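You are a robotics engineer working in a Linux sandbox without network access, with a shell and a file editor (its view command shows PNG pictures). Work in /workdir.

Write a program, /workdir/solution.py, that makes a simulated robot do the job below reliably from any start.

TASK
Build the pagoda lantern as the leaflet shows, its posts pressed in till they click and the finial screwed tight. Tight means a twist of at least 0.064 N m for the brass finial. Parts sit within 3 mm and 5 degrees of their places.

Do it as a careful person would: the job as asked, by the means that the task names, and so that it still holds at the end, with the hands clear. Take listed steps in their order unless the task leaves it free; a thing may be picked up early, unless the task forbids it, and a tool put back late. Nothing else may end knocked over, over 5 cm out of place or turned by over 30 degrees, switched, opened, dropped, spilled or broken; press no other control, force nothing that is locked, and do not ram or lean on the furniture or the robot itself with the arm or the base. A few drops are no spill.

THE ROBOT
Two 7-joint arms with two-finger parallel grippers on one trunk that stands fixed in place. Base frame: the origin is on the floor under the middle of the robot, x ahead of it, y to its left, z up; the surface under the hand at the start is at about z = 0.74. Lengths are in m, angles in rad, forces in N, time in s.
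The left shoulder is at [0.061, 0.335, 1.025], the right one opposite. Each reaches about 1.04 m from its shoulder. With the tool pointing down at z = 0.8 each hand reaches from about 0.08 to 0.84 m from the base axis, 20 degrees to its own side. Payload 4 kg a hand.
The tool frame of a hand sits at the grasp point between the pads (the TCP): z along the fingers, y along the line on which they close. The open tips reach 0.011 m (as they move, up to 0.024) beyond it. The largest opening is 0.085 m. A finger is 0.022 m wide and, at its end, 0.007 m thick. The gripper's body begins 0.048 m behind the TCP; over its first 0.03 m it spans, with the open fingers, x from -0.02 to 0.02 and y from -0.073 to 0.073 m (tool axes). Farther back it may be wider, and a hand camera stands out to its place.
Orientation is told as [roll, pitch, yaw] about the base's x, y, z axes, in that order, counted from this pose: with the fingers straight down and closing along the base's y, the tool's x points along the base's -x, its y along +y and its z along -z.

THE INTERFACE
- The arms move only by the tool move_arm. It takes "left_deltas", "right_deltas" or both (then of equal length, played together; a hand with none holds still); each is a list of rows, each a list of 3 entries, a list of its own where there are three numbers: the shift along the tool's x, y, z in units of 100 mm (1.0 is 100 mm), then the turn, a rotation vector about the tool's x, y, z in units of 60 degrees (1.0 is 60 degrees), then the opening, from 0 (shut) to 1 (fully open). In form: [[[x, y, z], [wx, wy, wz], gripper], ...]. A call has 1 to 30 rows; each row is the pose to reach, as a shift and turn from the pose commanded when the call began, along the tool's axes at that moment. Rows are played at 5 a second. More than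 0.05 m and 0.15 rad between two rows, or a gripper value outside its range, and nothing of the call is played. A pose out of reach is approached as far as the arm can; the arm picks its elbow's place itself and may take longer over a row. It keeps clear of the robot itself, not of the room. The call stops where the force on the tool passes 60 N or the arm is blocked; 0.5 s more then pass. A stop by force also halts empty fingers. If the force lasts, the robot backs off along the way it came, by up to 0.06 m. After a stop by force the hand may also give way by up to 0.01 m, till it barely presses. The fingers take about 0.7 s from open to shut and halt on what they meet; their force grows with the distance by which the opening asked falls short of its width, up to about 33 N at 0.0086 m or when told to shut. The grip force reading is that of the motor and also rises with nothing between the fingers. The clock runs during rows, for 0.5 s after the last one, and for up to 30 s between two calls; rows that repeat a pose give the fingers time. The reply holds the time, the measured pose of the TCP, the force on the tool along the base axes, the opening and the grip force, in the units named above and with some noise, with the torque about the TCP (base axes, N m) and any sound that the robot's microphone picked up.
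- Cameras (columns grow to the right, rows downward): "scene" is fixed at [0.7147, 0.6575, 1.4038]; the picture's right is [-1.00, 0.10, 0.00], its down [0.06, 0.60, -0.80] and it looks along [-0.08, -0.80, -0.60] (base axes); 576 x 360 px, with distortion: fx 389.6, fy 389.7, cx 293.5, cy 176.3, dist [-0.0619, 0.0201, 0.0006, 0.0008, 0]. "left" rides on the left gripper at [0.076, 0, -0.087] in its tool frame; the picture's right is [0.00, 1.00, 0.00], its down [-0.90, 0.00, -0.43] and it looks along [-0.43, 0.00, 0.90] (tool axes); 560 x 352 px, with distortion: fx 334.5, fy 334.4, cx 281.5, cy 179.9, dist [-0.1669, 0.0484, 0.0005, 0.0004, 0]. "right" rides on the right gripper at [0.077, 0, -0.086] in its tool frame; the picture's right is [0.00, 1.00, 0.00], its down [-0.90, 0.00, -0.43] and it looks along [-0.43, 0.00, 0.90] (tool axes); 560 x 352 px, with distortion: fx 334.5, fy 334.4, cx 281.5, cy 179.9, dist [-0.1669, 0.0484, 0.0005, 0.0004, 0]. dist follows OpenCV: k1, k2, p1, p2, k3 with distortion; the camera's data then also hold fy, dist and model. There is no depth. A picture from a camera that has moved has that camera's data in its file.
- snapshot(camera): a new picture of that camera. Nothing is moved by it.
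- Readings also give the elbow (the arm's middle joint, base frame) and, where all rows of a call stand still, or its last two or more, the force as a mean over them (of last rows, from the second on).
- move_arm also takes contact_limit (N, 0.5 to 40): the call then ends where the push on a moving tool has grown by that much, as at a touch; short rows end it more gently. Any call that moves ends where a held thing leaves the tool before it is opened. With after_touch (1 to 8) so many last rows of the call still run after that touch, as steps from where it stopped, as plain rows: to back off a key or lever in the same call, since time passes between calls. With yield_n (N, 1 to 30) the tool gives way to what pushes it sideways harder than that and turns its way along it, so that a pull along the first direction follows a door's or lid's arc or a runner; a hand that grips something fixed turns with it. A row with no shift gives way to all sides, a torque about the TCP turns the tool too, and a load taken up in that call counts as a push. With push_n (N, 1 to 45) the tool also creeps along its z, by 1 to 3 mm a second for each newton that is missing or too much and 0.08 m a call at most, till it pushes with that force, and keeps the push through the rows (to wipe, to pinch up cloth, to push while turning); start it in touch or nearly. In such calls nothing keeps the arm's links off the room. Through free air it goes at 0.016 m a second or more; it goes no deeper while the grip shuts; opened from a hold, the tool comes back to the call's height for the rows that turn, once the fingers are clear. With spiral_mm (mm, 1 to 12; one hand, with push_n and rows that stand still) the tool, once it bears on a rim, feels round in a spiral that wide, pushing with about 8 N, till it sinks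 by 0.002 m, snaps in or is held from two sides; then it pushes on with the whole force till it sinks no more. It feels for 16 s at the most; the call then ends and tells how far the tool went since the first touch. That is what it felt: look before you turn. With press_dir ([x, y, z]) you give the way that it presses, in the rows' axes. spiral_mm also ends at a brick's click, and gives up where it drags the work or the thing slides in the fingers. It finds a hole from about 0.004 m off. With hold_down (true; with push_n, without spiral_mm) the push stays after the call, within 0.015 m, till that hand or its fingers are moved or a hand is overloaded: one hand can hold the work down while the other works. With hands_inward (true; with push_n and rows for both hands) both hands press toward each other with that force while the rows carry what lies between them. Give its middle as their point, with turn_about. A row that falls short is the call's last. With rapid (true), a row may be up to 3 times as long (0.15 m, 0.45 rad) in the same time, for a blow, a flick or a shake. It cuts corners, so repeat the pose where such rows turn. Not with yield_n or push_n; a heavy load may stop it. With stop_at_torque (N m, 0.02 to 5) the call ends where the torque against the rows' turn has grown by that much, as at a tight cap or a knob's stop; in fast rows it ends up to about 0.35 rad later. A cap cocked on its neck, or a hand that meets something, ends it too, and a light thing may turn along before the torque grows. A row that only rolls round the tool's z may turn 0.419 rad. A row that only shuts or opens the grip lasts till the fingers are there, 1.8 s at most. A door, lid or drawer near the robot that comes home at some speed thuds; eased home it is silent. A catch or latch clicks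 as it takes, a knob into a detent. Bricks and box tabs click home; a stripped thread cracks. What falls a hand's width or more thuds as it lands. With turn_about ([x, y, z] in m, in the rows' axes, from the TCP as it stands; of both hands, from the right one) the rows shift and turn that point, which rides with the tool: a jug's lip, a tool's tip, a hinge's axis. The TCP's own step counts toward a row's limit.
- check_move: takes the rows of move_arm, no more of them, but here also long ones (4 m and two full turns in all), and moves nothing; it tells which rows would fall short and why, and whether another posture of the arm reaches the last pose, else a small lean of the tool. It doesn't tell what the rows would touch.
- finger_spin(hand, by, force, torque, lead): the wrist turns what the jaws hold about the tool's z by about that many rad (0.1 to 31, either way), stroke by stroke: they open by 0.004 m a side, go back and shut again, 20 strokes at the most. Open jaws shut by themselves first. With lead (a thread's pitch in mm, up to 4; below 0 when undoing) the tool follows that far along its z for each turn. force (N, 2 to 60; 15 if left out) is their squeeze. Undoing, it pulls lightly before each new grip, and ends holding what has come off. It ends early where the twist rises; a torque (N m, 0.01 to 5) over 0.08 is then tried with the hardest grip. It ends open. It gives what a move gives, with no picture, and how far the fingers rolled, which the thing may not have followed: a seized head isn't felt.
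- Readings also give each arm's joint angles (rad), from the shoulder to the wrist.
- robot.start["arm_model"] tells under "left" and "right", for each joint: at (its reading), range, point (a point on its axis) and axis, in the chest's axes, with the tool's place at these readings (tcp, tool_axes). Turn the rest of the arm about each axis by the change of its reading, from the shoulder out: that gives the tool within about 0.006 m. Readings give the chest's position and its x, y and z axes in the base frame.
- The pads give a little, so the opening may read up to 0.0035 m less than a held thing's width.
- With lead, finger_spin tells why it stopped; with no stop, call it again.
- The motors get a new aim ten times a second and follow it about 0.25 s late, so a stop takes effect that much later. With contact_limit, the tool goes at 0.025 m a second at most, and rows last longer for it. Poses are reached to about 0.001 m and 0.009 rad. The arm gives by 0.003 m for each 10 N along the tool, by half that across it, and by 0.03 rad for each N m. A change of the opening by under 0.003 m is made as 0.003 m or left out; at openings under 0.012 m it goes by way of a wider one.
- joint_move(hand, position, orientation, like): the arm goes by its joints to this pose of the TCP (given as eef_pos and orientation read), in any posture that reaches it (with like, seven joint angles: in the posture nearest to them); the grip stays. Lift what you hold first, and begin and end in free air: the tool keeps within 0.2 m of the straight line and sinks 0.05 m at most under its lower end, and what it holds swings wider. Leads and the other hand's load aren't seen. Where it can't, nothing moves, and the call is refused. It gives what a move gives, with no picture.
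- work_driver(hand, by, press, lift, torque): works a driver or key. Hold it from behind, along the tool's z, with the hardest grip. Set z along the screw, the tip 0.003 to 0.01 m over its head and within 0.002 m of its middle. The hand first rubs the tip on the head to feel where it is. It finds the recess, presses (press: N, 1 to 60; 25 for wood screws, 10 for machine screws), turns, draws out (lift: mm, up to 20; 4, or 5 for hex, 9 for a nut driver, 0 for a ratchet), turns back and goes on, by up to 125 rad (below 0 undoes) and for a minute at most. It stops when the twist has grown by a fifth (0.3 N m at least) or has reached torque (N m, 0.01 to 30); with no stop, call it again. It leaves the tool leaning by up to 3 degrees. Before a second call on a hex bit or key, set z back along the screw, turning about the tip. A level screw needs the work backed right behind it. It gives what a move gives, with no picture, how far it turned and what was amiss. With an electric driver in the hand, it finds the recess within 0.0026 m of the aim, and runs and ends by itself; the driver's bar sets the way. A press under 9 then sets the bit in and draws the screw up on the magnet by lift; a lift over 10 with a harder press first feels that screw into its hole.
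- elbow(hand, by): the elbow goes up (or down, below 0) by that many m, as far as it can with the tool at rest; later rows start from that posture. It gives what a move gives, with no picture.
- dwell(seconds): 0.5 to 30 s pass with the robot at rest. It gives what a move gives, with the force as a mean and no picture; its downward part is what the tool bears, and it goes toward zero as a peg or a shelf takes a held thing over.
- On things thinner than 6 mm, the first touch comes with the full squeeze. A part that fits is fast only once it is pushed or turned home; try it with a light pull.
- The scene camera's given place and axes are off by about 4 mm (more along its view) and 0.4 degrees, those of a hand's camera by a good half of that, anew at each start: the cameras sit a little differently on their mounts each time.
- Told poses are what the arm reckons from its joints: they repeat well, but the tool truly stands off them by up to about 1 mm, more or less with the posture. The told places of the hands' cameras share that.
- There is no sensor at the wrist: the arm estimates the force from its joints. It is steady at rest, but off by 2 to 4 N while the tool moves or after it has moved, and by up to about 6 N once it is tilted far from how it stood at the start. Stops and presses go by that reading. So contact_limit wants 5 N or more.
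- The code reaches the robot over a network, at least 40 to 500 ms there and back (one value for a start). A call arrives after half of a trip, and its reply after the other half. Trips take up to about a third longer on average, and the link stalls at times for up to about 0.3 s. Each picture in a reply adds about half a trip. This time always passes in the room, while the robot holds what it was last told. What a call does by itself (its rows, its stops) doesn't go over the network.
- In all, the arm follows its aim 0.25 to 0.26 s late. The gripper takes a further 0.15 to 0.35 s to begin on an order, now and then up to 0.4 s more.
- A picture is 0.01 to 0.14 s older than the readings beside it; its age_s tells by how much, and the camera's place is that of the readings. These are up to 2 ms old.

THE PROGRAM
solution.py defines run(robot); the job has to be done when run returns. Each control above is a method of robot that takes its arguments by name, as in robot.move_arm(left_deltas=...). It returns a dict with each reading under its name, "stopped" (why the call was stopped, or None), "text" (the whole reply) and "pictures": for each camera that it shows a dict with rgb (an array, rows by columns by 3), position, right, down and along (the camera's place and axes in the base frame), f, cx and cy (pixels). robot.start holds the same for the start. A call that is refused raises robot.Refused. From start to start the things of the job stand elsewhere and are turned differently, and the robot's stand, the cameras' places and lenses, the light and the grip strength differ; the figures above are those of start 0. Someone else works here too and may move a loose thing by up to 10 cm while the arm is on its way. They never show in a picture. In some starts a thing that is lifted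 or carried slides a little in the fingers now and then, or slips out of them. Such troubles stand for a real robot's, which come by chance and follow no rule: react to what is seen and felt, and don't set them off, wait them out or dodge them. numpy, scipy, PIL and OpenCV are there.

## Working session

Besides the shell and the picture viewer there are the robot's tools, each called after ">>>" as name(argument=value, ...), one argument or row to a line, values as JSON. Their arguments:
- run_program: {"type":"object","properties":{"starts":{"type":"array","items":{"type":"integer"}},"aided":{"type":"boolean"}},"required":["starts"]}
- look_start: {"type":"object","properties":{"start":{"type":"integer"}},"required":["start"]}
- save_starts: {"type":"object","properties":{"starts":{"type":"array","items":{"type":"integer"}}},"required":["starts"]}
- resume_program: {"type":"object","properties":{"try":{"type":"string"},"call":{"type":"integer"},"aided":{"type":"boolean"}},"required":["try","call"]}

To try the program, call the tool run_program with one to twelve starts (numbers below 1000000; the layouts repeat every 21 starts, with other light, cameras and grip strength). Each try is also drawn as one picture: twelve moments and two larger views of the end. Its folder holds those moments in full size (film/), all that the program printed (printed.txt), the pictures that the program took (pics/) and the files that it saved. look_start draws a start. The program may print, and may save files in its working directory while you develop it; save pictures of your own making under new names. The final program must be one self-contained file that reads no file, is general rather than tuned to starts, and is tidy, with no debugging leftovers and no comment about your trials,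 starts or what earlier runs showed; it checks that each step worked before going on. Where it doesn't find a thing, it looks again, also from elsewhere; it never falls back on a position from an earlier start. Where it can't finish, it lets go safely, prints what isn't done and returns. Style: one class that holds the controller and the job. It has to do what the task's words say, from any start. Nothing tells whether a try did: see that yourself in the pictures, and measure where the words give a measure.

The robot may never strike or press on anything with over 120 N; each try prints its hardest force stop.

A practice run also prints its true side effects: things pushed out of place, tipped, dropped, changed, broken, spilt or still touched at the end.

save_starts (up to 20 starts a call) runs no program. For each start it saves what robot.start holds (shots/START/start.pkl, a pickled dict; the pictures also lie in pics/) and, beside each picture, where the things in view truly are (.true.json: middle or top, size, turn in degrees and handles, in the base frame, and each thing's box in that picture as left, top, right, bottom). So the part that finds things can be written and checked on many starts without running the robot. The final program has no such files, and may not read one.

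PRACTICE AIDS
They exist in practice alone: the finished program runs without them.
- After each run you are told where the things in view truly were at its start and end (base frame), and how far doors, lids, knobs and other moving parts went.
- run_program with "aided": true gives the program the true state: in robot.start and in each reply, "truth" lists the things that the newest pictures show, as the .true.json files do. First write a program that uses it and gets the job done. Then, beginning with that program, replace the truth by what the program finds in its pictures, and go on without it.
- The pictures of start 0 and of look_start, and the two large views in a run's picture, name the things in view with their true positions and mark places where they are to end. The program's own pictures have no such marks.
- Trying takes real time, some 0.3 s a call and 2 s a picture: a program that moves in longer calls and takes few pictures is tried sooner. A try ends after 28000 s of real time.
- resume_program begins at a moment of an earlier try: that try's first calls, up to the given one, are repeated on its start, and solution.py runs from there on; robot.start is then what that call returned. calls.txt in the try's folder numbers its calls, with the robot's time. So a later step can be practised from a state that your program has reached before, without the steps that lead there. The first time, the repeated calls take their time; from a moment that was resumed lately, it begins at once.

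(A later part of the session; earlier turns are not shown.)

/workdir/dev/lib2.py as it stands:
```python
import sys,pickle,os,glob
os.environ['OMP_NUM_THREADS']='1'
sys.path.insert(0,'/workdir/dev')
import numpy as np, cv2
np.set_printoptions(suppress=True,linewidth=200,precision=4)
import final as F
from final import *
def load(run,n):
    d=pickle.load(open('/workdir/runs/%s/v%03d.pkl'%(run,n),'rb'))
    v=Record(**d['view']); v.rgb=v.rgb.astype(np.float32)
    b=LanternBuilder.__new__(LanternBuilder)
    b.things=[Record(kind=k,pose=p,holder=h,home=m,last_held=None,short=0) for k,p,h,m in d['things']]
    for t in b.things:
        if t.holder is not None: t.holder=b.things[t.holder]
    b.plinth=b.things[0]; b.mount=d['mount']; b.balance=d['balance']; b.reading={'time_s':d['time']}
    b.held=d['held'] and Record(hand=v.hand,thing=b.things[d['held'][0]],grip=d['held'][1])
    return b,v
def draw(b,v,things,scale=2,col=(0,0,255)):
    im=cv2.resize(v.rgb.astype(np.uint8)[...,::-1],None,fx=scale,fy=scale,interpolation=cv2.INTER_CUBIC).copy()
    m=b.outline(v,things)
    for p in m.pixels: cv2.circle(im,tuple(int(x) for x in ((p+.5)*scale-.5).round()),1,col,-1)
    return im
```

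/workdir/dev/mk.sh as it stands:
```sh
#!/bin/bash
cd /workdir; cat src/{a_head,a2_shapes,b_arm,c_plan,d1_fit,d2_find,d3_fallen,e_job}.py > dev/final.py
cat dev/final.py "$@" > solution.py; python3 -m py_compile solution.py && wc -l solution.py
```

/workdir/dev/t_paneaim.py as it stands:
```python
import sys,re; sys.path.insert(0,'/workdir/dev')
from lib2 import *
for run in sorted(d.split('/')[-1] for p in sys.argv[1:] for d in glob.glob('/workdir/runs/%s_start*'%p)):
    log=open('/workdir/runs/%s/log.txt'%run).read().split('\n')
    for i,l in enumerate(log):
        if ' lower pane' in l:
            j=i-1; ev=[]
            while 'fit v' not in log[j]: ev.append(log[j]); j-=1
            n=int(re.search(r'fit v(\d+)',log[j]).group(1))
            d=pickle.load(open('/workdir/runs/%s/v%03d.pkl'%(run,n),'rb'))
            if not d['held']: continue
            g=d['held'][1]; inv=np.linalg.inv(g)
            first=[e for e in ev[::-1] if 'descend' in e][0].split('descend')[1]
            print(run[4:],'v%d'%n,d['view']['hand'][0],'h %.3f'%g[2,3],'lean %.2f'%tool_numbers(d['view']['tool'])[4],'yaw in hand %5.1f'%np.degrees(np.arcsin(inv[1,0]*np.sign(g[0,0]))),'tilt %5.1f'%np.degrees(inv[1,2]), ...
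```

>>> run_program(
  starts=[162,163,164,165,166,167,168,169,170,171,172,173],
  aided=true,
)

```text
start 162: the program ran to its end; ended at 928 s after 411 calls; force stops 0; side effects: none; picture: runs/050_start162/film.png
truly, at the start (base frame, m): lantern plinth middle [0.677, 0.11, 0.756], turned -84.0 degrees; fretwork pane middle [0.591, 0.402, 0.793], turned 1.0 degrees; fretwork pane middle [0.592, 0.352, 0.793], turned 1.0 degrees; fretwork pane middle [0.593, 0.302, 0.793], turned 1.0 degrees; fretwork pane middle [0.594, 0.252, 0.793], turned 1.0 degrees; pink votive middle [0.711, 0.334, 0.77], turned -91.0 degrees; pagoda roof middle [0.762, -0.107, 0.784], turned -84.0 degrees; grooved post middle [0.567, -0.076, 0.808], turned -93.0 degrees; grooved post middle [0.564, -0.136, 0.808], turned -93.0 degrees; grooved post middle [0.624, -0.139, 0.808], turned -93.0 degrees; grooved post middle [0.627, -0.08, 0.808], turned -93.0 degrees; brass finial middle [0.815, 0.092, 0.754], turned -52.0 degrees; pane block middle [0.593, 0.327, 0.753], turned -89.0 degrees; drip pan middle [0.61, -0.288, 0.765], turned -90.0 degrees; post block middle [0.596, -0.108, 0.751], turned -93.0 degrees; drip pan middle [0.61, -0.375, 0.765], turned -90.0 degrees
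truly, at the end (base frame, m): lantern plinth middle [0.677, 0.11, 0.756], turned -84.0 degrees; pagoda roof middle [0.677, 0.11, 0.904], turned -83.0 degrees; brass finial middle [0.677, 0.11, 0.959], turned 97.0 degrees; drip pan middle [0.61, -0.462, 0.765], turned -90.0 degrees; drip pan middle [0.61, -0.375, 0.765], turned -90.0 degrees; pane block middle [0.593, 0.327, 0.753], turned -89.0 degrees; drip pan middle [0.688, -0.419, 0.765], turned -90.0 degrees; drip pan middle [0.61, -0.288, 0.765], turned -90.0 degrees; drip pan middle [0.688, -0.331, 0.765], turned -90.0 degrees; peg board middle [0.7, -0.375, 0.753], turned -90.0 degrees; plain brass cup middle [0.785, -0.435, 0.771], turned -90.0 degrees; blue-banded cup middle [0.785, -0.495, 0.771], turned -90.0 degrees; plain brass cup middle [0.785, -0.375, 0.771], turned -90.0 degrees; plain brass cup middle [0.785, -0.315, 0.771], turned -90.0 degrees; candelabra foot middle [0.745, -0.67, 0.834], turned -90.0 degrees; plain brass cup middle [0.785, -0.255, 0.771], turned -90.0 degrees
Setback: the roof slipped out of the fingers
Done: the lantern is built.

start 163: the program ran to its end; ended at 1008 s after 433 calls; force stops 0; side effects: none; picture: runs/050_start163/film.png
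truly, at the start (base frame, m): lantern plinth middle [0.64, -0.07, 0.756], turned -92.0 degrees; fretwork pane middle [0.58, 0.214, 0.793], turned -3.0 degrees; fretwork pane middle [0.578, 0.165, 0.793], turned -3.0 degrees; fretwork pane middle [0.575, 0.115, 0.793], turned -3.0 degrees; fretwork pane middle [0.573, 0.065, 0.793], turned -3.0 degrees; pink votive middle [0.772, -0.013, 0.77], turned 60.0 degrees; pagoda roof middle [0.783, -0.279, 0.784], turned -64.0 degrees; grooved post middle [0.557, -0.319, 0.808], turned -84.0 degrees; grooved post middle [0.563, -0.378, 0.808], turned -84.0 degrees; grooved post middle [0.623, -0.373, 0.808], turned -84.0 degrees; grooved post middle [0.617, -0.313, 0.808], turned -84.0 degrees; brass finial middle [0.762, -0.096, 0.754], turned -106.0 degrees; post block middle [0.59, -0.346, 0.751], turned -84.0 degrees; drip pan middle [0.61, -0.488, 0.765], turned -90.0 degrees; pane block middle [0.577, 0.14, 0.753], turned -93.0 degrees; drip pan middle [0.688, -0.531, 0.765], turned -90.0 degrees
truly, at the end (base frame, m): lantern plinth middle [0.64, -0.07, 0.756], turned -92.0 degrees; fretwork pane middle [0.643, -0.02, 0.811], turned -2.0 degrees; fretwork pane middle [0.639, -0.121, 0.811], turned -2.0 degrees; fretwork pane middle [0.691, -0.072, 0.811], turned 88.0 degrees; pink votive middle [0.64, -0.071, 0.794], turned 5.0 degrees; pagoda roof middle [0.64, -0.071, 0.904], turned -92.0 degrees; grooved post middle [0.589, -0.119, 0.811], turned -91.0 degrees; grooved post middle [0.692, -0.022, 0.811], turned -92.0 degrees; brass finial middle [0.64, -0.071, 0.959], turned -129.0 degrees; drip pan middle [0.61, -0.488, 0.765], turned -90.0 degrees; post block middle [0.589, -0.346, 0.751], turned -84.0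 degrees; drip pan middle [0.61, -0.575, 0.765], turned -90.0 degrees; drip pan middle [0.688, -0.531, 0.765], turned -90.0 degrees; drip pan middle [0.61, -0.662, 0.765], turned -90.0 degrees; drip pan middle [0.688, -0.619, 0.765], turned -90.0 degrees; peg board middle [0.7, -0.575, 0.753], turned -90.0 degrees
Done: the lantern is built.

start 164: the program ran to its end; ended at 1014 s after 421 calls; force stops 0; side effects: none; picture: runs/050_start164/film.png
truly, at the start (base frame, m): lantern plinth middle [0.644, -0.011, 0.756], turned -90.0 degrees; fretwork pane middle [0.588, 0.27, 0.793], turned -3.0 degrees; fretwork pane middle [0.585, 0.22, 0.793], turned -3.0 degrees; fretwork pane middle [0.582, 0.17, 0.793], turned -3.0 degrees; fretwork pane middle [0.579, 0.12, 0.793], turned -3.0 degrees; pink votive middle [0.695, 0.154, 0.77], turned -117.0 degrees; pagoda roof middle [0.772, -0.205, 0.784], turned -85.0 degrees; grooved post middle [0.582, -0.147, 0.808], turned -104.0 degrees; grooved post middle [0.567, -0.206, 0.808], turned -104.0 degrees; grooved post middle [0.626, -0.22, 0.808], turned -104.0 degrees; grooved post middle [0.64, -0.162, 0.808], turned -104.0 degrees; brass finial middle [0.791, -0.057, 0.754], turned -110.0 degrees; post block middle [0.604, -0.184, 0.751], turned -104.0 degrees; pane block middle [0.584, 0.195, 0.753], turned -93.0 degrees; drip pan middle [0.61, -0.438, 0.765], turned -90.0 degrees; drip pan middle [0.688, -0.481, 0.765], turned -90.0 degrees
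truly, at the end (base frame, m): lantern plinth middle [0.644, -0.011, 0.756], turned -90.0 degrees; fretwork pane middle [0.644, 0.039, 0.811], turned 0.0 degrees; fretwork pane middle [0.595, -0.011, 0.811], turned -90.0 degrees; fretwork pane middle [0.694, -0.01, 0.811], turned 90.0 degrees; pink votive middle [0.644, -0.011, 0.794], turned -91.0 degrees; pagoda roof middle [0.644, -0.011, 0.904], turned -90.0 degrees; grooved post middle [0.594, 0.039, 0.811], turned -89.0 degrees; grooved post middle [0.694, 0.039, 0.811], turned -89.0 degrees; grooved post middle [0.594, -0.061, 0.811], turned -90.0 degrees; drip pan middle [0.61, -0.438, 0.765], turned -90.0 degrees; drip pan middle [0.61, -0.525, 0.765], turned -90.0 degrees; drip pan middle [0.688, -0.481, 0.765], turned -90.0 degrees; drip pan middle [0.61, -0.612, 0.765], turned -90.0 degrees; drip pan middle [0.688, -0.569, 0.765], turned -90.0 degrees; peg board middle [0.7, -0.525, 0.753], turned -90.0 degrees; pane block middle [0.584, 0.195, 0.753], turned -93.0 degrees
Setback: the finial slipped out of the fingers
Done: the lantern is built.

start 165: the program ran to its end; ended at 908 s after 381 calls; force stops 0; side effects: none; picture: runs/050_start165/film.png
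truly, at the start (base frame, m): lantern plinth middle [0.602, -0.083, 0.756], turned -84.0 degrees; fretwork pane middle [0.637, 0.21, 0.793], turned 11.0 degrees; fretwork pane middle [0.647, 0.161, 0.793], turned 11.0 degrees; fretwork pane middle [0.656, 0.112, 0.793], turned 11.0 degrees; fretwork pane middle [0.666, 0.063, 0.793], turned 11.0 degrees; pink votive middle [0.832, 0.057, 0.77], turned 80.0 degrees; pagoda roof middle [0.788, -0.302, 0.784], turned -96.0 degrees; grooved post middle [0.579, -0.271, 0.808], turned -102.0 degrees; grooved post middle [0.566, -0.33, 0.808], turned -102.0 degrees; grooved post middle [0.624, -0.343, 0.808], turned -102.0 degrees; grooved post middle [0.637, -0.284, 0.808], turned -102.0 degrees; brass finial middle [0.773, -0.137, 0.754], turned 119.0 degrees; drip pan middle [0.61, -0.488, 0.765], turned -90.0 degrees; post block middle [0.602, -0.307, 0.751], turned -102.0 degrees; drip pan middle [0.61, -0.575, 0.765], turned -90.0 degrees; pane block middle [0.652, 0.137, 0.753], turned -79.0 degrees
truly, at the end (base frame, m): lantern plinth middle [0.602, -0.083, 0.756], turned -84.0 degrees; fretwork pane middle [0.553, -0.087, 0.811], turned -85.0 degrees; fretwork pane middle [0.598, -0.033, 0.811], turned 5.0 degrees; fretwork pane middle [0.652, -0.078, 0.811], turned 96.0 degrees; fretwork pane middle [0.608, -0.132, 0.811], turned 6.0 degrees; pink votive middle [0.603, -0.084, 0.794], turned 135.0 degrees; pagoda roof middle [0.602, -0.083, 0.904], turned -84.0 degrees; grooved post middle [0.657, -0.128, 0.811], turned -85.0 degrees; grooved post middle [0.557, -0.138, 0.811], turned -85.0 degrees; grooved post middle [0.548, -0.038, 0.811], turned -84.0 degrees; grooved post middle [0.647, -0.029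, 0.811], turned -84.0 degrees; brass finial middle [0.602, -0.083, 0.959], turned -104.0 degrees; drip pan middle [0.61, -0.488, 0.765], turned -90.0 degrees; drip pan middle [0.61, -0.575, 0.765], turned -90.0 degrees; post block middle [0.601, -0.307, 0.751], turned -102.0 degrees; drip pan middle [0.688, -0.531, 0.765], turned -90.0 degrees
Done: the lantern is built.

start 166: the program ran to its end; ended at 890 s after 407 calls; force stops 0; side effects: none; picture: runs/050_start166/film.png
truly, at the start (base frame, m): lantern plinth middle [0.729, 0.126, 0.756], turned -100.0 degrees; fretwork pane middle [0.689, 0.408, 0.793], turned -2.0 degrees; fretwork pane middle [0.687, 0.358, 0.793], turned -2.0 degrees; fretwork pane middle [0.686, 0.308, 0.793], turned -2.0 degrees; fretwork pane middle [0.684, 0.258, 0.793], turned -2.0 degrees; pink votive middle [0.874, 0.074, 0.77], turned 51.0 degrees; pagoda roof middle [0.825, -0.086, 0.784], turned -94.0 degrees; grooved post middle [0.628, -0.05, 0.808], turned -97.0 degrees; grooved post middle [0.621, -0.109, 0.808], turned -97.0 degrees; grooved post middle [0.681, -0.116, 0.808], turned -97.0 degrees; grooved post middle [0.688, -0.057, 0.808], turned -97.0 degrees; brass finial middle [0.582, -0.265, 0.754], turned -109.0 degrees; drip pan middle [0.66, -0.288, 0.765], turned -90.0 degrees; post block middle [0.655, -0.083, 0.751], turned -97.0 degrees; drip pan middle [0.66, -0.375, 0.765], turned -90.0 degrees; drip pan middle [0.738, -0.331, 0.765], turned -90.0 degrees
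truly, at the end (base frame, m): lantern plinth middle [0.688, 0.124, 0.756], turned -75.0 degrees; fretwork pane middle [0.675, 0.172, 0.811], turned 14.0 degrees; pink votive middle [0.688, 0.124, 0.794], turned 70.0 degrees; pagoda roof middle [0.687, 0.124, 0.904], turned -76.0 degrees; grooved post middle [0.627, 0.16, 0.811], turned -74.0 degrees; grooved post middle [0.723, 0.185, 0.811], turned -75.0 degrees; brass finial middle [0.687, 0.124, 0.959], turned 138.0 degrees; drip pan middle [0.66, -0.462, 0.765], turned -90.0 degrees; drip pan middle [0.66, -0.375, 0.765], turned -90.0 degrees; drip pan middle [0.66, -0.288, 0.765], turned -90.0 degrees; pane block middle [0.686, 0.334, 0.753], turned -92.0 degrees; drip pan middle [0.738, -0.419, 0.765], turned -90.0 degrees; drip pan middle [0.738, -0.331, 0.765], turned -90.0 degrees; peg board middle [0.75, -0.375, 0.753], turned -90.0 degrees; plain brass cup middle [0.835, -0.435, 0.771], turned -90.0 degrees; blue-banded cup middle [0.835, -0.495, 0.771], turned -90.0 degrees
Setback: the post slipped out of the fingers
Done: the lantern is built.

start 167: the program ran to its end; ended at 1075 s after 512 calls; force stops 0; side effects: none; picture: runs/050_start167/film.png
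truly, at the start (base frame, m): lantern plinth middle [0.748, 0.082, 0.756], turned 89.0 degrees; fretwork pane middle [0.589, 0.292, 0.793], turned 3.0 degrees; fretwork pane middle [0.591, 0.242, 0.793], turned 3.0 degrees; fretwork pane middle [0.594, 0.192, 0.793], turned 3.0 degrees; fretwork pane middle [0.597, 0.142, 0.793], turned 3.0 degrees; pink votive middle [0.603, 0.021, 0.77], turned 174.0 degrees; pagoda roof middle [0.751, -0.177, 0.784], turned 94.0 degrees; grooved post middle [0.564, -0.106, 0.808], turned -96.0 degrees; grooved post middle [0.558, -0.166, 0.808], turned -96.0 degrees; grooved post middle [0.618, -0.172, 0.808], turned -96.0 degrees; grooved post middle [0.624, -0.112, 0.808], turned -96.0 degrees; brass finial middle [0.619, -0.039, 0.754], turned 157.0 degrees; pane block middle [0.593, 0.217, 0.753], turned -87.0 degrees; post block middle [0.591, -0.139, 0.751], turned -96.0 degrees; drip pan middle [0.61, -0.338, 0.765], turned -90.0 degrees; drip pan middle [0.61, -0.425, 0.765], turned -90.0 degrees
truly, at the end (base frame, m): lantern plinth middle [0.748, 0.052, 0.756], turned 113.0 degrees; fretwork pane middle [0.729, 0.098, 0.811], turned 24.0 degrees; pagoda roof middle [0.749, 0.053, 0.904], turned 114.0 degrees; grooved post middle [0.774, 0.118, 0.811], turned -67.0 degrees; grooved post middle [0.683, 0.078, 0.811], turned -67.0 degrees; brass finial middle [0.749, 0.053, 0.959], turned 142.0 degrees; drip pan middle [0.61, -0.425, 0.765], turned -90.0 degrees; drip pan middle [0.61, -0.512, 0.765], turned -90.0 degrees; drip pan middle [0.61, -0.338, 0.765], turned -90.0 degrees; drip pan middle [0.688, -0.469, 0.765], turned -90.0 degrees; drip pan middle [0.688, -0.381, 0.765], turned -90.0 degrees; peg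 board middle [0.7, -0.425, 0.753], turned -90.0 degrees; pane block middle [0.593, 0.217, 0.753], turned -87.0 degrees; plain brass cup middle [0.785, -0.425, 0.771], turned -90.0 degrees; plain brass cup middle [0.785, -0.485, 0.771], turned -90.0 degrees; plain brass cup middle [0.785, -0.365, 0.771], turned -90.0 degrees
Setback: the pane slipped out of the fingers
Done: the lantern is built.

start 168: the program ran to its end; ended at 978 s after 403 calls; force stops 0; side effects: none; picture: runs/050_start168/film.png
truly, at the start (base frame, m): lantern plinth middle [0.663, -0.011, 0.756], turned -179.0 degrees; fretwork pane middle [0.623, 0.248, 0.793], turned 0.0 degrees; fretwork pane middle [0.623, 0.198, 0.793], turned 0.0 degrees; fretwork pane middle [0.624, 0.148, 0.793], turned 0.0 degrees; fretwork pane middle [0.624, 0.098, 0.793], turned 0.0 degrees; pink votive middle [0.832, 0.041, 0.77], turned 165.0 degrees; pagoda roof middle [0.82, -0.215, 0.784], turned -90.0 degrees; grooved post middle [0.627, -0.272, 0.808], turned -82.0 degrees; grooved post middle [0.636, -0.331, 0.808], turned -82.0 degrees; grooved post middle [0.695, -0.323, 0.808], turned -82.0 degrees; grooved post middle [0.686, -0.263, 0.808], turned -82.0 degrees; brass finial middle [0.641, -0.173, 0.754], turned 152.0 degrees; pane block middle [0.623, 0.173, 0.753], turned -90.0 degrees; post block middle [0.661, -0.297, 0.751], turned -82.0 degrees; drip pan middle [0.66, -0.438, 0.765], turned -90.0 degrees
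truly, at the end (base frame, m): lantern plinth middle [0.664, -0.011, 0.756], turned -179.0 degrees; fretwork pane middle [0.664, 0.039, 0.811], turned 1.0 degrees; pagoda roof middle [0.665, -0.011, 0.904], turned -89.0 degrees; grooved post middle [0.713, 0.04, 0.811], turned -89.0 degrees; grooved post middle [0.613, 0.039, 0.811], turned -89.0 degrees; brass finial middle [0.665, -0.011, 0.959], turned 121.0 degrees; drip pan middle [0.66, -0.438, 0.765], turned -90.0 degrees; drip pan middle [0.66, -0.525, 0.765], turned -90.0 degrees; drip pan middle [0.66, -0.612, 0.765], turned -90.0 degrees; post block middle [0.66, -0.297, 0.751], turned -82.0 degrees; drip pan middle [0.738, -0.481, 0.765], turned -90.0 degrees; drip pan middle [0.738, -0.569, 0.765], turned -90.0 degrees; peg board middle [0.75, -0.525, 0.753], turned -90.0 degrees; pane block middle [0.623, 0.173, 0.753], turned -90.0 degrees; plain brass cup middle [0.835, -0.465, 0.771], turned -90.0 degrees; plain brass cup middle [0.835, -0.405, 0.771], turned -90.0 degrees
Done: the lantern is built.

start 169: the program ran to its end; ended at 902 s after 408 calls; force stops 0; side effects: none; picture: runs/050_start169/film.png
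truly, at the start (base frame, m): lantern plinth middle [0.616, 0.011, 0.756], turned -88.0 degrees; fretwork pane middle [0.569, 0.318, 0.793], turned 2.0 degrees; fretwork pane middle [0.571, 0.268, 0.793], turned 2.0 degrees; fretwork pane middle [0.573, 0.218, 0.793], turned 2.0 degrees; fretwork pane middle [0.575, 0.168, 0.793], turned 2.0 degrees; pink votive middle [0.756, 0.002, 0.77], turned 48.0 degrees; pagoda roof middle [0.788, -0.195, 0.784], turned -101.0 degrees; grooved post middle [0.562, -0.141, 0.808], turned -65.0 degrees; grooved post middle [0.587, -0.195, 0.808], turned -65.0 degrees; grooved post middle [0.642, -0.169, 0.808], turned -65.0 degrees; grooved post middle [0.616, -0.115, 0.808], turned -65.0 degrees; brass finial middle [0.68, 0.157, 0.754], turned 174.0 degrees; post block middle [0.602, -0.155, 0.751], turned -65.0 degrees; pane block middle [0.572, 0.243, 0.753], turned -88.0 degrees; drip pan middle [0.61, -0.388, 0.765], turned -90.0 degrees; drip pan middle [0.61, -0.475, 0.765], turned -90.0 degrees
truly, at the end (base frame, m): lantern plinth middle [0.616, 0.011, 0.756], turned -89.0 degrees; fretwork pane middle [0.615, 0.061, 0.811], turned 1.0 degrees; pagoda roof middle [0.616, 0.011, 0.904], turned -89.0 degrees; grooved post middle [0.666, 0.061, 0.811], turned 0.0 degrees; grooved post middle [0.566, 0.06, 0.811], turned -89.0 degrees; brass finial middle [0.616, 0.011, 0.959], turned 67.0 degrees; drip pan middle [0.61, -0.475, 0.765], turned -90.0 degrees; drip pan middle [0.61, -0.388, 0.765], turned -90.0 degrees; drip pan middle [0.61, -0.562, 0.765], turned -90.0 degrees; drip pan middle [0.688, -0.431, 0.765], turned -90.0 degrees; drip pan middle [0.688, -0.519, 0.765], turned -90.0 degrees; peg board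 middle [0.7, -0.475, 0.753], turned -90.0 degrees; pane block middle [0.573, 0.242, 0.753], turned -88.0 degrees; plain brass cup middle [0.785, -0.475, 0.771], turned -90.0 degrees; plain brass cup middle [0.785, -0.415, 0.771], turned -90.0 degrees; plain brass cup middle [0.785, -0.535, 0.771], turned -90.0 degrees
Done: the lantern is built.

start 170: the program ran to its end; ended at 843 s after 384 calls; force stops 0; side effects: none; picture: runs/050_start170/film.png
truly, at the start (base frame, m): lantern plinth middle [0.655, -0.021, 0.756], turned -84.0 degrees; fretwork pane middle [0.625, 0.258, 0.793], turned 6.0 degrees; fretwork pane middle [0.63, 0.208, 0.793], turned 6.0 degrees; fretwork pane middle [0.636, 0.159, 0.793], turned 6.0 degrees; fretwork pane middle [0.641, 0.109, 0.793], turned 6.0 degrees; pink votive middle [0.743, 0.214, 0.77], turned 68.0 degrees; pagoda roof middle [0.817, -0.225, 0.784], turned -78.0 degrees; grooved post middle [0.618, -0.154, 0.808], turned -105.0 degrees; grooved post middle [0.602, -0.212, 0.808], turned -105.0 degrees; grooved post middle [0.66, -0.228, 0.808], turned -105.0 degrees; grooved post middle [0.676, -0.17, 0.808], turned -105.0 degrees; brass finial middle [0.817, 0.001, 0.754], turned -147.0 degrees; post block middle [0.639, -0.191, 0.751], turned -105.0 degrees; drip pan middle [0.66, -0.438, 0.765], turned -90.0 degrees; drip pan middle [0.66, -0.525, 0.765], turned -90.0 degrees; drip pan middle [0.738, -0.481, 0.765], turned -90.0 degrees
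truly, at the end (base frame, m): lantern plinth middle [0.655, -0.021, 0.756], turned -84.0 degrees; fretwork pane middle [0.606, -0.027, 0.811], turned -84.0 degrees; fretwork pane middle [0.651, 0.028, 0.811], turned 6.0 degrees; fretwork pane middle [0.661, -0.071, 0.811], turned 6.0 degrees; fretwork pane middle [0.705, -0.017, 0.811], turned -84.0 degrees; pink votive middle [0.656, -0.021, 0.794], turned 74.0 degrees; pagoda roof middle [0.655, -0.021, 0.904], turned -83.0 degrees; grooved post middle [0.7, 0.033, 0.811], turned -85.0 degrees; grooved post middle [0.71, -0.066, 0.811], turned -84.0 degrees; grooved post middle [0.6, 0.024, 0.811], turned -84.0 degrees; grooved post middle [0.61, -0.076, 0.811], turned -83.0 degrees; brass finial middle [0.655, -0.021, 0.959], turned 175.0 degrees; drip pan middle [0.66, -0.438, 0.765], turned -90.0 degrees; drip pan middle [0.66, -0.525, 0.765], turned -90.0 degrees; drip pan middle [0.66, -0.612, 0.765], turned -90.0 degrees; drip pan middle [0.738, -0.481, 0.765], turned -90.0 degrees
Done: the lantern is built.

start 171: the program ran to its end; ended at 932 s after 412 calls; force stops 0; side effects: none; picture: runs/050_start171/film.png
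truly, at the start (base frame, m): lantern plinth middle [0.613, 0.019, 0.756], turned -92.0 degrees; fretwork pane middle [0.619, 0.293, 0.793], turned -1.0 degrees; fretwork pane middle [0.619, 0.243, 0.793], turned -1.0 degrees; fretwork pane middle [0.618, 0.193, 0.793], turned -1.0 degrees; fretwork pane middle [0.618, 0.143, 0.793], turned -1.0 degrees; pink votive middle [0.751, 0.138, 0.77], turned 112.0 degrees; pagoda roof middle [0.784, -0.181, 0.784], turned -96.0 degrees; grooved post middle [0.554, -0.209, 0.808], turned -72.0 degrees; grooved post middle [0.573, -0.266, 0.808], turned -72.0 degrees; grooved post middle [0.63, -0.247, 0.808], turned -72.0 degrees; grooved post middle [0.611, -0.19, 0.808], turned -72.0 degrees; brass finial middle [0.739, -0.04, 0.754], turned 71.0 degrees; pane block middle [0.618, 0.218, 0.753], turned -91.0 degrees; post block middle [0.592, -0.228, 0.751], turned -72.0 degrees; drip pan middle [0.61, -0.388, 0.765], turned -90.0 degrees
truly, at the end (base frame, m): pagoda roof middle [0.613, 0.019, 0.904], turned -92.0 degrees; brass finial middle [0.613, 0.019, 0.959], turned -177.0 degrees; drip pan middle [0.61, -0.475, 0.765], turned -90.0 degrees; drip pan middle [0.61, -0.388, 0.765], turned -90.0 degrees; drip pan middle [0.61, -0.562, 0.765], turned -90.0 degrees; drip pan middle [0.688, -0.431, 0.765], turned -90.0 degrees; drip pan middle [0.688, -0.519, 0.765], turned -90.0 degrees; peg board middle [0.7, -0.475, 0.753], turned -90.0 degrees; post block middle [0.591, -0.228, 0.751], turned -72.0 degrees; pane block middle [0.619, 0.217, 0.753], turned -91.0 degrees; plain brass cup middle [0.785, -0.415, 0.771], turned -90.0 degrees; plain brass cup middle [0.785, -0.355, 0.771], turned -90.0 degrees
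Done: the lantern is built.

start 172: the program ran to its end; ended at 876 s after 405 calls; force stops 0; side effects: none; picture: runs/050_start172/film.png
truly, at the start (base frame, m): lantern plinth middle [0.765, 0.211, 0.756], turned 6.0 degrees; fretwork pane middle [0.599, 0.325, 0.793], turned -3.0 degrees; fretwork pane middle [0.596, 0.275, 0.793], turned -3.0 degrees; fretwork pane middle [0.593, 0.225, 0.793], turned -3.0 degrees; fretwork pane middle [0.59, 0.175, 0.793], turned -3.0 degrees; pink votive middle [0.569, -0.103, 0.77], turned -32.0 degrees; pagoda roof middle [0.713, -0.008, 0.784], turned -98.0 degrees; grooved post middle [0.572, -0.181, 0.808], turned -89.0 degrees; grooved post middle [0.573, -0.241, 0.808], turned -89.0 degrees; grooved post middle [0.633, -0.241, 0.808], turned -89.0 degrees; grooved post middle [0.632, -0.181, 0.808], turned -89.0 degrees; brass finial middle [0.577, 0.052, 0.754], turned 111.0 degrees; pane block middle [0.595, 0.25, 0.753], turned -93.0 degrees; post block middle [0.603, -0.211, 0.751], turned -89.0 degrees; drip pan middle [0.61, -0.338, 0.765], turned -90.0 degrees; drip pan middle [0.61, -0.425, 0.765], turned -90.0 degrees
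truly, at the end (base frame, m): lantern plinth middle [0.766, 0.211, 0.756], turned 21.0 degrees; fretwork pane middle [0.748, 0.257, 0.811], turned 21.0 degrees; fretwork pane middle [0.719, 0.192, 0.811], turned -69.0 degrees; fretwork pane middle [0.784, 0.164, 0.811], turned 21.0 degrees; fretwork pane middle [0.812, 0.228, 0.811], turned -69.0 degrees; pink votive middle [0.766, 0.211, 0.794], turned 22.0 degrees; pagoda roof middle [0.765, 0.21, 0.904], turned -69.0 degrees; grooved post middle [0.701, 0.239, 0.811], turned 21.0 degrees; grooved post middle [0.83, 0.182, 0.811], turned 22.0 degrees; grooved post middle [0.737, 0.146, 0.811], turned -158.0 degrees; brass finial middle [0.765, 0.21, 0.959], turned 146.0 degrees; drip pan middle [0.61, -0.425, 0.765], turned -90.0 degrees; drip pan middle [0.61, -0.512, 0.765], turned -90.0 degrees; drip pan middle [0.61, -0.338, 0.765], turned -90.0 degrees; drip pan middle [0.688, -0.469, 0.765], turned -90.0 degrees; drip pan middle [0.688, -0.381, 0.765], turned -90.0 degrees
Done: the lantern is built.

start 173: the program ran to its end; ended at 1043 s after 532 calls; force stops 0; side effects: none; picture: runs/050_start173/film.png
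truly, at the start (base frame, m): lantern plinth middle [0.705, 0.017, 0.756], turned -79.0 degrees; fretwork pane middle [0.634, 0.313, 0.793], turned -2.0 degrees; fretwork pane middle [0.632, 0.263, 0.793], turned -2.0 degrees; fretwork pane middle [0.63, 0.213, 0.793], turned -2.0 degrees; fretwork pane middle [0.628, 0.163, 0.793], turned -2.0 degrees; pink votive middle [0.739, 0.249, 0.77], turned 15.0 degrees; pagoda roof middle [0.814, -0.204, 0.784], turned -94.0 degrees; grooved post middle [0.607, -0.127, 0.808], turned -100.0 degrees; grooved post middle [0.597, -0.186, 0.808], turned -100.0 degrees; grooved post middle [0.656, -0.197, 0.808], turned -100.0 degrees; grooved post middle [0.667, -0.137, 0.808], turned -100.0 degrees; brass finial middle [0.611, -0.284, 0.754], turned 111.0 degrees; pane block middle [0.631, 0.238, 0.753], turned -92.0 degrees; post block middle [0.632, -0.162, 0.751], turned -100.0 degrees; drip pan middle [0.66, -0.388, 0.765], turned -90.0 degrees; drip pan middle [0.66, -0.475, 0.765], turned -90.0 degrees
truly, at the end (base frame, m): lantern plinth middle [0.705, 0.017, 0.756], turned -79.0 degrees; fretwork pane middle [0.696, 0.066, 0.811], turned 11.0 degrees; pagoda roof middle [0.706, 0.017, 0.904], turned -78.0 degrees; grooved post middle [0.745, 0.076, 0.811], turned -79.0 degrees; grooved post middle [0.647, 0.057, 0.811], turned -79.0 degrees; brass finial middle [0.706, 0.017, 0.959], turned 126.0 degrees; drip pan middle [0.66, -0.475, 0.765], turned -90.0 degrees; drip pan middle [0.66, -0.388, 0.765], turned -90.0 degrees; drip pan middle [0.66, -0.562, 0.765], turned -90.0 degrees; drip pan middle [0.738, -0.431, 0.765], turned -90.0 degrees; drip pan middle [0.738, -0.519, 0.765], turned -90.0 degrees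; pane block middle [0.631, 0.238, 0.753], turned -92.0 degrees; peg board middle [0.75, -0.475, 0.753], turned -90.0 degrees; plain brass cup middle [0.835, -0.475, 0.771], turned -90.0 degrees; post block middle [0.631, -0.162, 0.751], turned -100.0 degrees; plain brass cup middle [0.835, -0.415, 0.771], turned -90.0 degrees
Setback: the finial doesn't come tight
Done: the lantern is built.
```

```bash
cd /workdir; python3 dev/t_paneaim.py 050
```

```text
start162 v37 l h 0.089 lean 0.31 yaw in hand  -0.0 tilt   0.1 foot y   0.5 x  -4.7 |  short 6.0 off [-0.  -0.1] | pushes 0 end 6.0
start162 v41 l h 0.073 lean 0.10 yaw in hand  -0.0 tilt  -0.0 foot y   0.3 x  -1.2 |  short 0.2 off [0.4 0.5] | pushes 0 end 0.2
start162 v45 l h 0.073 lean 0.10 yaw in hand  -0.1 tilt   0.1 foot y   1.1 x  -1.8 |  short 0.1 off [-0.6  0.1] | pushes 0 end 0.1
start162 v49 l h 0.073 lean 0.10 yaw in hand   0.1 tilt  -0.1 foot y   0.4 x  -1.5 |  short -0.0 off [ 0.4 -0.1] | pushes 0 end -0.0
start163 v39 r h 0.073 lean 0.21 yaw in hand   0.1 tilt  -0.1 foot y  -0.0 x  -2.1 |  short 5.4 off [0.  0.2] | pushes 0 end 5.4
start163 v43 l h 0.074 lean 0.20 yaw in hand  -0.1 tilt   0.2 foot y   0.6 x  -1.9 |  short 100.9 off [-0.1  0.2] | pushes 2 end 14.3
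start163 v47 r h 0.073 lean 0.30 yaw in hand  -0.0 tilt  -0.0 foot y  -0.2 x  -3.9 |  short 101.7 off [-0.1  0.6] | pushes 2 end 0.2
start163 v51 l h 0.074 lean 0.20 yaw in hand   0.0 tilt   0.0 foot y   0.4 x  -3.0 |  short -0.8 off [-0.5  0.1] | pushes 0 end -0.8
start164 v37 r h 0.072 lean 0.30 yaw in hand   0.1 tilt  -0.0 foot y   0.1 x  -3.9 |  short 4.9 off [ 0.5 -0.1] | pushes 0 end 4.9
start164 v41 l h 0.073 lean 0.20 yaw in hand  -0.0 tilt   0.0 foot y  -0.6 x  -3.2 |  short 0.7 off [0.6 0. ] | pushes 0 end 0.7
start164 v45 l h 0.073 lean 0.09 yaw in hand  -0.1 tilt   0.0 foot y  -0.1 x  -1.3 |  short 0.4 off [ 0.2 -0.1] | pushes 0 end 0.4
start164 v49 l h 0.073 lean 0.11 yaw in hand  -0.2 tilt  -0.1 foot y  -0.6 x  -2.4 |  short 0.3 off [-0.1 -0.1] | pushes 0 end 0.3
start165 v39 r h 0.073 lean 0.19 yaw in hand  -0.0 tilt   0.0 foot y   0.5 x  -3.3 |  short 0.4 off [0.3 0.7] | pushes 0 end 0.4
start165 v43 r h 0.073 lean 0.30 yaw in hand  -0.0 tilt  -0.2 foot y   0.8 x  -2.9 |  short 0.2 off [0.5 0.3] | pushes 0 end 0.2
start165 v47 l h 0.074 lean 0.10 yaw in hand  -0.1 tilt   0.0 foot y   0.2 x  -0.6 |  short -0.4 off [-0.8  0.7] | pushes 0 end -0.4
start165 v51 l h 0.073 lean 0.20 yaw in hand  -0.1 tilt  -0.1 foot y  -0.0 x  -3.2 |  short -0.1 off [-0.2  0.1] | pushes 0 end -0.1
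start166 v52 l h 0.090 lean 0.30 yaw in hand  -0.0 tilt  -0.0 foot y  -0.8 x  -3.5 |  short 0.2 off [1.1 0. ] | pushes 0 end 0.2
start166 v56 l h 0.073 lean 0.20 yaw in hand  -0.0 tilt   0.1 foot y  -0.4 x  -2.2 |  short 3.5 off [-0.6  0.7] | pushes 0 end 3.5
start166 v60 l h 0.073 lean -0.00 yaw in hand  -0.0 tilt   0.0 foot y  -0.4 x  -2.4 |  short -0.1 off [-0.   0.1] | pushes 0 end -0.1
start166 v64 l h 0.074 lean 0.10 yaw in hand   0.0 tilt  -0.1 foot y  -0.2 x  -0.8 |  short -1.0 off [ 0.2 -0.1] | pushes 0 end -1.0
start167 v41 l h 0.089 lean 0.50 yaw in hand  -0.0 tilt  -0.0 foot y   0.6 x   4.8 |  short 100.1 off [0.3 0.6] | pushes 1 end -0.9
start167 v57 r h 0.089 lean 0.40 yaw in hand  -0.0 tilt  -0.1 foot y  -0.4 x   4.7 |  short 8.1 off [0.7 0.2] | pushes 0 end 8.1
start167 v61 l h 0.074 lean 0.20 yaw in hand  -0.1 tilt   0.1 foot y   0.2 x   2.9 |  short 0.1 off [ 0.  -0.1] | pushes 0 end 0.1
start167 v65 l h 0.073 lean 0.20 yaw in hand  -0.1 tilt  -0.1 foot y   0.7 x   3.5 |  short 0.0 off [-0. -0.] | pushes 0 end 0.0
start168 v39 r h 0.089 lean 0.50 yaw in hand   0.1 tilt   0.0 foot y   0.0 x  -6.3 |  short -0.8 off [-0.1  0. ] | pushes 0 end -0.8
start168 v43 l h 0.074 lean 0.20 yaw in hand   0.0 tilt   0.0 foot y  -0.4 x  -2.9 |  short -0.1 off [-0.5 -0.5] | pushes 0 end -0.1
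start168 v47 l h 0.073 lean 0.20 yaw in hand  -0.1 tilt  -0.1 foot y  -0.2 x  -3.0 |  short 102.8 off [ 0.4 -0.2] | pushes 1 end 1.1
start168 v51 l h 0.090 lean 0.20 yaw in hand  -0.0 tilt  -0.1 foot y   1.0 x  -1.3 |  short 0.2 off [-0.1  0.1] | pushes 0 end 0.2
start169 v37 l h 0.072 lean 0.20 yaw in hand  -0.0 tilt  -0.1 foot y   1.3 x  -4.7 |  short 118.4 off [-0.2 -0.2] | pushes 2 end 0.5
start169 v41 l h 0.073 lean 0.10 yaw in hand  -0.0 tilt  -0.1 foot y   1.5 x  -2.9 |  short 0.3 off [ 0.3 -0.2] | pushes 0 end 0.3
start169 v45 l h 0.073 lean 0.10 yaw in hand   0.1 tilt   0.0 foot y   1.4 x  -2.0 |  short -0.2 off [ 0.2 -0.7] | pushes 0 end -0.2
start169 v49 l h 0.072 lean -0.10 yaw in hand  -0.0 tilt  -0.0 foot y   1.5 x  -1.2 |  short 0.8 off [-0.3  0.1] | pushes 0 end 0.8
start170 v37 l h 0.089 lean 0.39 yaw in hand  -0.1 tilt   0.1 foot y  -0.5 x   7.5 |  short -0.7 off [ 0.4 -0.5] | pushes 0 end -0.7
start170 v41 l h 0.089 lean 0.29 yaw in hand  -0.0 tilt  -0.0 foot y   0.8 x   3.8 |  short 0.5 off [ 0.1 -0.2] | pushes 0 end 0.5
start170 v45 l h 0.074 lean 0.10 yaw in hand  -0.1 tilt   0.0 foot y   0.2 x   2.8 |  short -0.8 off [-0.1  0. ] | pushes 0 end -0.8
start170 v49 l h 0.073 lean 0.10 yaw in hand  -0.0 tilt   0.0 foot y   0.5 x   1.3 |  short -0.1 off [-0.3  0.3] | pushes 0 end -0.1
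start171 v37 l h 0.073 lean 0.10 yaw in hand   0.0 tilt  -0.0 foot y  -0.1 x  -1.9 |  short 0.5 off [ 0.1 -0. ] | pushes 0 end 0.5
start171 v41 l h 0.073 lean 0.10 yaw in hand  -0.0 tilt  -0.1 foot y   0.1 x  -3.1 |  short 0.0 off [ 0.4 -0.2] | pushes 0 end 0.0
start171 v45 l h 0.073 lean 0.10 yaw in hand  -0.1 tilt  -0.0 foot y   0.6 x  -2.7 |  short 0.8 off [0.1 0.4] | pushes 0 end 0.8
start171 v49 l h 0.072 lean 0.09 yaw in hand   0.0 tilt   0.0 foot y   0.5 x  -2.1 |  short 0.2 off [ 0.2 -0.4] | pushes 0 end 0.2
start172 v41 l h 0.090 lean 0.40 yaw in hand  -0.1 tilt  -0.1 foot y  -0.6 x  -5.6 |  short -0.4 off [ 0.9 -0.5] | pushes 0 end -0.4
start172 v45 l h 0.089 lean 0.40 yaw in hand   0.0 tilt  -0.0 foot y  -0.3 x  -4.9 |  short 0.2 off [ 0.1 -0.3] | pushes 0 end 0.2
start172 v49 l h 0.073 lean 0.20 yaw in hand  -0.1 tilt  -0.1 foot y  -0.5 x  -2.9 |  short 0.1 off [ 0.5 -0.1] | pushes 0 end 0.1
start172 v53 l h 0.073 lean 0.20 yaw in hand  -0.0 tilt  -0.0 foot y  -0.4 x  -3.3 |  short -0.2 off [0.6 0.1] | pushes 0 end -0.2
start173 v35 l h 0.089 lean 0.50 yaw in hand  -0.1 tilt   0.1 foot y   0.7 x  -6.9 |  short -0.5 off [ 0.6 -0.3] | pushes 0 end -0.5
start173 v39 l h 0.089 lean 0.39 yaw in hand   0.1 tilt   0.1 foot y  -0.1 x  -6.1 |  short 101.7 off [ 0.2 -0.1] | pushes 2 end -0.1
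start173 v43 l h 0.072 lean 0.20 yaw in hand  -0.1 tilt  -0.0 foot y  -0.2 x  -3.5 |  short 0.6 off [ 0.2 -0.1] | pushes 0 end 0.6
start173 v47 l h 0.074 lean 0.10 yaw in hand  -0.0 tilt  -0.1 foot y   1.2 x  -1.7 |  short 0.2 off [-0.2  1. ] | pushes 0 end 0.2
```

```bash
cd /workdir; awk '/take roof/{on=1} on' runs/050_start173/log.txt | cut -c1-220 | tail -70
```

```text
 526.3 put_aside finial -> True [0.754 0.294 0.74 ] up 1.00
 532.7   fit v58 finial q 0.86 d [-1.1  0.2  0. ] err [-1.1  0.2  0. ] tilt 0
 537.9   fit v59 finial q 0.79 d [-0.1  0.1  0. ] err [-1.3 -0.1  0.2] tilt 0
 537.9 take finial left True cost 0.3 [0.751, 0.295, 0.77, -0.34, 0.3, -0.0] op 0.0267 cpu 74
 542.5   fit v60 finial q 0.96 d [0.  0.  0.4] err [-1.2 -0.3  0.9] tilt 0
 542.5   fit v60 finial q 0.92 d [-0.1  0.1  0. ] err [-1.4 -0.2  0.5] tilt 0
 542.5   fit v60 plinth q 0.92 d [-1.1 -1.1  0. ] err [-0.9 -0.1  0.5] tilt 0
 542.5   fit v60 roof q 0.94 d [-0.  0. -0.] err [-0.9 -1.1 -0.5] tilt 0
 549.4 descend short 0.3 off [-0.3  0.4]
 549.4 lower finial short 0.3 [0.702, 0.019, 0.975, -0.495, 0.298, -0.003]
 553.8   fit v61 plinth q 0.94 d [0.2 0.6 0. ] err [-0.6  0.5  0.5] tilt 0
 553.8   fit v61 finial q 0.91 d [-0.2  0.2 -0. ] err [-0.8 -0.3 -0. ] tilt 0
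 564.6 call move_arm ['stopped in row 4 (left hand): the torque grew by the amount asked; the commanded pose is now the measured one']
 570.7 call move_arm ['stopped in row 5 (left hand): the torque grew by the amount asked; the commanded pose is now the measured one']
 578.8 call move_arm ['stopped in row 8 (left hand): the torque grew by the amount asked; the commanded pose is now the measured one']
 586.1 call move_arm ['stopped in row 5 (left hand): the torque grew by the amount asked; the commanded pose is now the measured one']
 593.2 call move_arm ['stopped in row 8 (left hand): the torque grew by the amount asked; the commanded pose is now the measured one']
 599.8 call move_arm ['stopped in row 4 (left hand): the torque grew by the amount asked; the commanded pose is now the measured one']
 621.2 call move_arm ['stopped in row 14 (left hand): the torque grew by the amount asked; the commanded pose is now the measured one']
 632.1 call move_arm ['stopped in row 11 (left hand): the torque grew by the amount asked; the commanded pose is now the measured one']
 640.5 call move_arm ['stopped in row 9 (left hand): the torque grew by the amount asked; the commanded pose is now the measured one']
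 658.4 call move_arm ['stopped in row 2 (left hand): the torque grew by the amount asked; the commanded pose is now the measured one']
 664.7 call move_arm ['stopped in row 4 (left hand): the torque grew by the amount asked; the commanded pose is now the measured one']
 670.8 call move_arm ['stopped in row 5 (left hand): the torque grew by the amount asked; the commanded pose is now the measured one']
 676.6 call move_arm ['stopped in row 4 (left hand): the torque grew by the amount asked; the commanded pose is now the measured one']
 682.4 call move_arm ['stopped in row 2 (left hand): the torque grew by the amount asked; the commanded pose is now the measured one']
 687.6 call move_arm ['stopped in row 3 (left hand): the torque grew by the amount asked; the commanded pose is now the measured one']
 693.8 call move_arm ['stopped in row 6 (left hand): the torque grew by the amount asked; the commanded pose is now the measured one']
 700.4 call move_arm ['stopped in row 4 (left hand): the torque grew by the amount asked; the commanded pose is now the measured one']
 706.8 call move_arm ['stopped in row 5 (left hand): the torque grew by the amount asked; the commanded pose is now the measured one']
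 715.2 call move_arm ['stopped in row 14 (left hand): the torque grew by the amount asked; the commanded pose is now the measured one']
 722.8 call move_arm ['stopped in row 4 (left hand): the torque grew by the amount asked; the commanded pose is now the measured one']
 730.1 call move_arm ['stopped in row 12 (left hand): the torque grew by the amount asked; the commanded pose is now the measured one']
 738.6 call move_arm ['stopped in row 10 (left hand): the torque grew by the amount asked; the commanded pose is now the measured one']
 745.4 call move_arm ['stopped in row 2 (left hand): the torque grew by the amount asked; the commanded pose is now the measured one']
 751.5 call move_arm ['stopped in row 4 (left hand): the torque grew by the amount asked; the commanded pose is now the measured one']
 756.8 call move_arm ['stopped in row 2 (left hand): the torque grew by the amount asked; the commanded pose is now the measured one']
 762.5 call move_arm ['stopped in row 3 (left hand): the torque grew by the amount asked; the commanded pose is now the measured one']
 780.8 call move_arm ['stopped in row 8 (left hand): the torque grew by the amount asked; the commanded pose is now the measured one']
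 787.7 call move_arm ['stopped in row 3 (left hand): the torque grew by the amount asked; the commanded pose is now the measured one']
 796.4 call move_arm ['stopped in row 15 (left hand): the torque grew by the amount asked; the commanded pose is now the measured one']
 804.7 call move_arm ['stopped in row 3 (left hand): the torque grew by the amount asked; the commanded pose is now the measured one']
 812.6 call move_arm ['stopped in row 7 (left hand): the torque grew by the amount asked; the commanded pose is now the measured one']
 819.5 call move_arm ['stopped in row 5 (left hand): the torque grew by the amount asked; the commanded pose is now the measured one']
 838.5 call move_arm ['stopped in row 6 (left hand): the torque grew by the amount asked; the commanded pose is now the measured one']
 844.7 call move_arm ['stopped in row 3 (left hand): the torque grew by the amount asked; the commanded pose is now the measured one']
 850.7 call move_arm ['stopped in row 3 (left hand): the torque grew by the amount asked; the commanded pose is now the measured one']
 856.5 call move_arm ['stopped in row 5 (left hand): the torque grew by the amount asked; the commanded pose is now the measured one']
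 862.8 call move_arm ['stopped in row 3 (left hand): the torque grew by the amount asked; the commanded pose is now the measured one']
 867.9 call move_arm ['stopped in row 3 (left hand): the torque grew by the amount asked; the commanded pose is now the measured one']
 873.1 call move_arm ['stopped in row 3 (left hand): the torque grew by the amount asked; the commanded pose is now the measured one']
 878.0 call move_arm ['stopped in row 2 (left hand): the torque grew by the amount asked; the commanded pose is now the measured one']
 885.1 call move_arm ['stopped in row 12 (left hand): the torque grew by the amount asked; the commanded pose is now the measured one']
 904.7 call move_arm ['stopped in row 6 (left hand): the torque grew by the amount asked; the commanded pose is now the measured one']
 911.4 call move_arm ['stopped in row 4 (left hand): the torque grew by the amount asked; the commanded pose is now the measured one']
 918.2 call move_arm ['stopped in row 6 (left hand): the torque grew by the amount asked; the commanded pose is now the measured one']
Setback: the finial doesn't come tight
 963.0   fit v69 plinth q 0.79 d [-0.8 -0.1  0. ] err [-0.5  0.4  0.5] tilt 0
 963.0   fit v69 post block q 0.87 d [-0.1 -0.3  0. ] err [0.2 0.3 0. ] tilt 0
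 963.0   fit v69 pane block q 0.97 d [0.2 0.5 0. ] err [-0.4 -0.1 -0. ] tilt 0
 963.0 map_table cpu 84
 978.9   fit v70 plinth q 0.95 d [-0.3  0.1  0. ] err [-0.8  0.4  0.5] tilt 0
 978.9   fit v70 finial q 0.96 d [-0.2  0.1 -0. ] err [-1.1 -0.3  0.3] tilt 0
 989.3 call move_arm ['stopped in row 8 (left hand): the torque grew by the amount asked; the commanded pose is now the measured one']
 999.5 call finger_spin ['fingers rolled: 0.698', 'strokes: 1']
1007.2 call move_arm ['stopped in row 5 (left hand): the torque grew by the amount asked; the commanded pose is now the measured one']
1022.7 call finger_spin ['fingers rolled: 0.035', 'strokes: 2', 'stopped: the twist at the wrist rose to the torque asked for']
1035.2 call finger_spin ['fingers rolled: 0.017', 'strokes: 2', 'stopped: the twist at the wrist rose to the torque asked for']
1037.3   fit v71 finial q 0.95 d [ 0.6 -1.3 -0. ] err [-1.5 -0.5  0.1] tilt 0
Done: the lantern is built.
```

```bash
cd /workdir; python3 dev/t_paneaim.py 035 042 | awk '/pushes 2/{s++} END{print s, NR}'; python3 dev/t_paneaim.py 050 | awk '/pushes 2/{s++} END{print s, NR}'; for d in runs/050_start*; do printf "%s " $(grep -c "torque grew" $d/log.txt); done; echo; dev/mk.sh; python3 dev/lint.py; diff solution.py dev/solution_044.py; md5sum solution.py; cp solution.py dev/solution_051.py
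```

```text
13 58
4 48
8 15 6 5 5 37 12 18 10 15 17 46 
1489 solution.py
unused run 1488
unused __init__ 361
unused local free_seats {'self'}
unused local matches {'score'}
no docstring: ['wrap', 'unit', 'raised', 'distance', 'yaw_of', 'upright', 'middle', 'run', 'thing', '__init__', 'measured', 'bearing', 'nearest_hand', 'move', 'rest_pose', 'rest', 'camera', 'group', 'put', 'views_round', 'shortfall', 'look_over', 'active_hand', 'undone', 'spread', 'usable', 'seen', 'scores', 'grip', 'least_lean', 'turn', 'errors']
87d86
< FLAT_ON_PADS = np.array([0.001, 0.001, 0.0, 0.0, 0.0, 0.0])
1143c1142
<             self.locate(thing, [view], FLAT_ON_PADS if thing.kind == "pane" else IN_PLACE, 0.003)
---
>             self.locate(thing, [view], IN_PLACE, 0.003)
1232c1231
<         if kind == "pane" and not self.locate(self.held.thing, [view], FLAT_ON_PADS, 0.003, 0.6):
---
>         if kind == "pane" and not self.locate(self.held.thing, [view], IN_PLACE, 0.003, 0.53):
1278c1277
<         self.locate(held.thing, [view], 3 * FLAT_ON_PADS)
---
>         self.locate(held.thing, [view])
695ec707959b8c32fefef00e6e7b1c2d  solution.py
```

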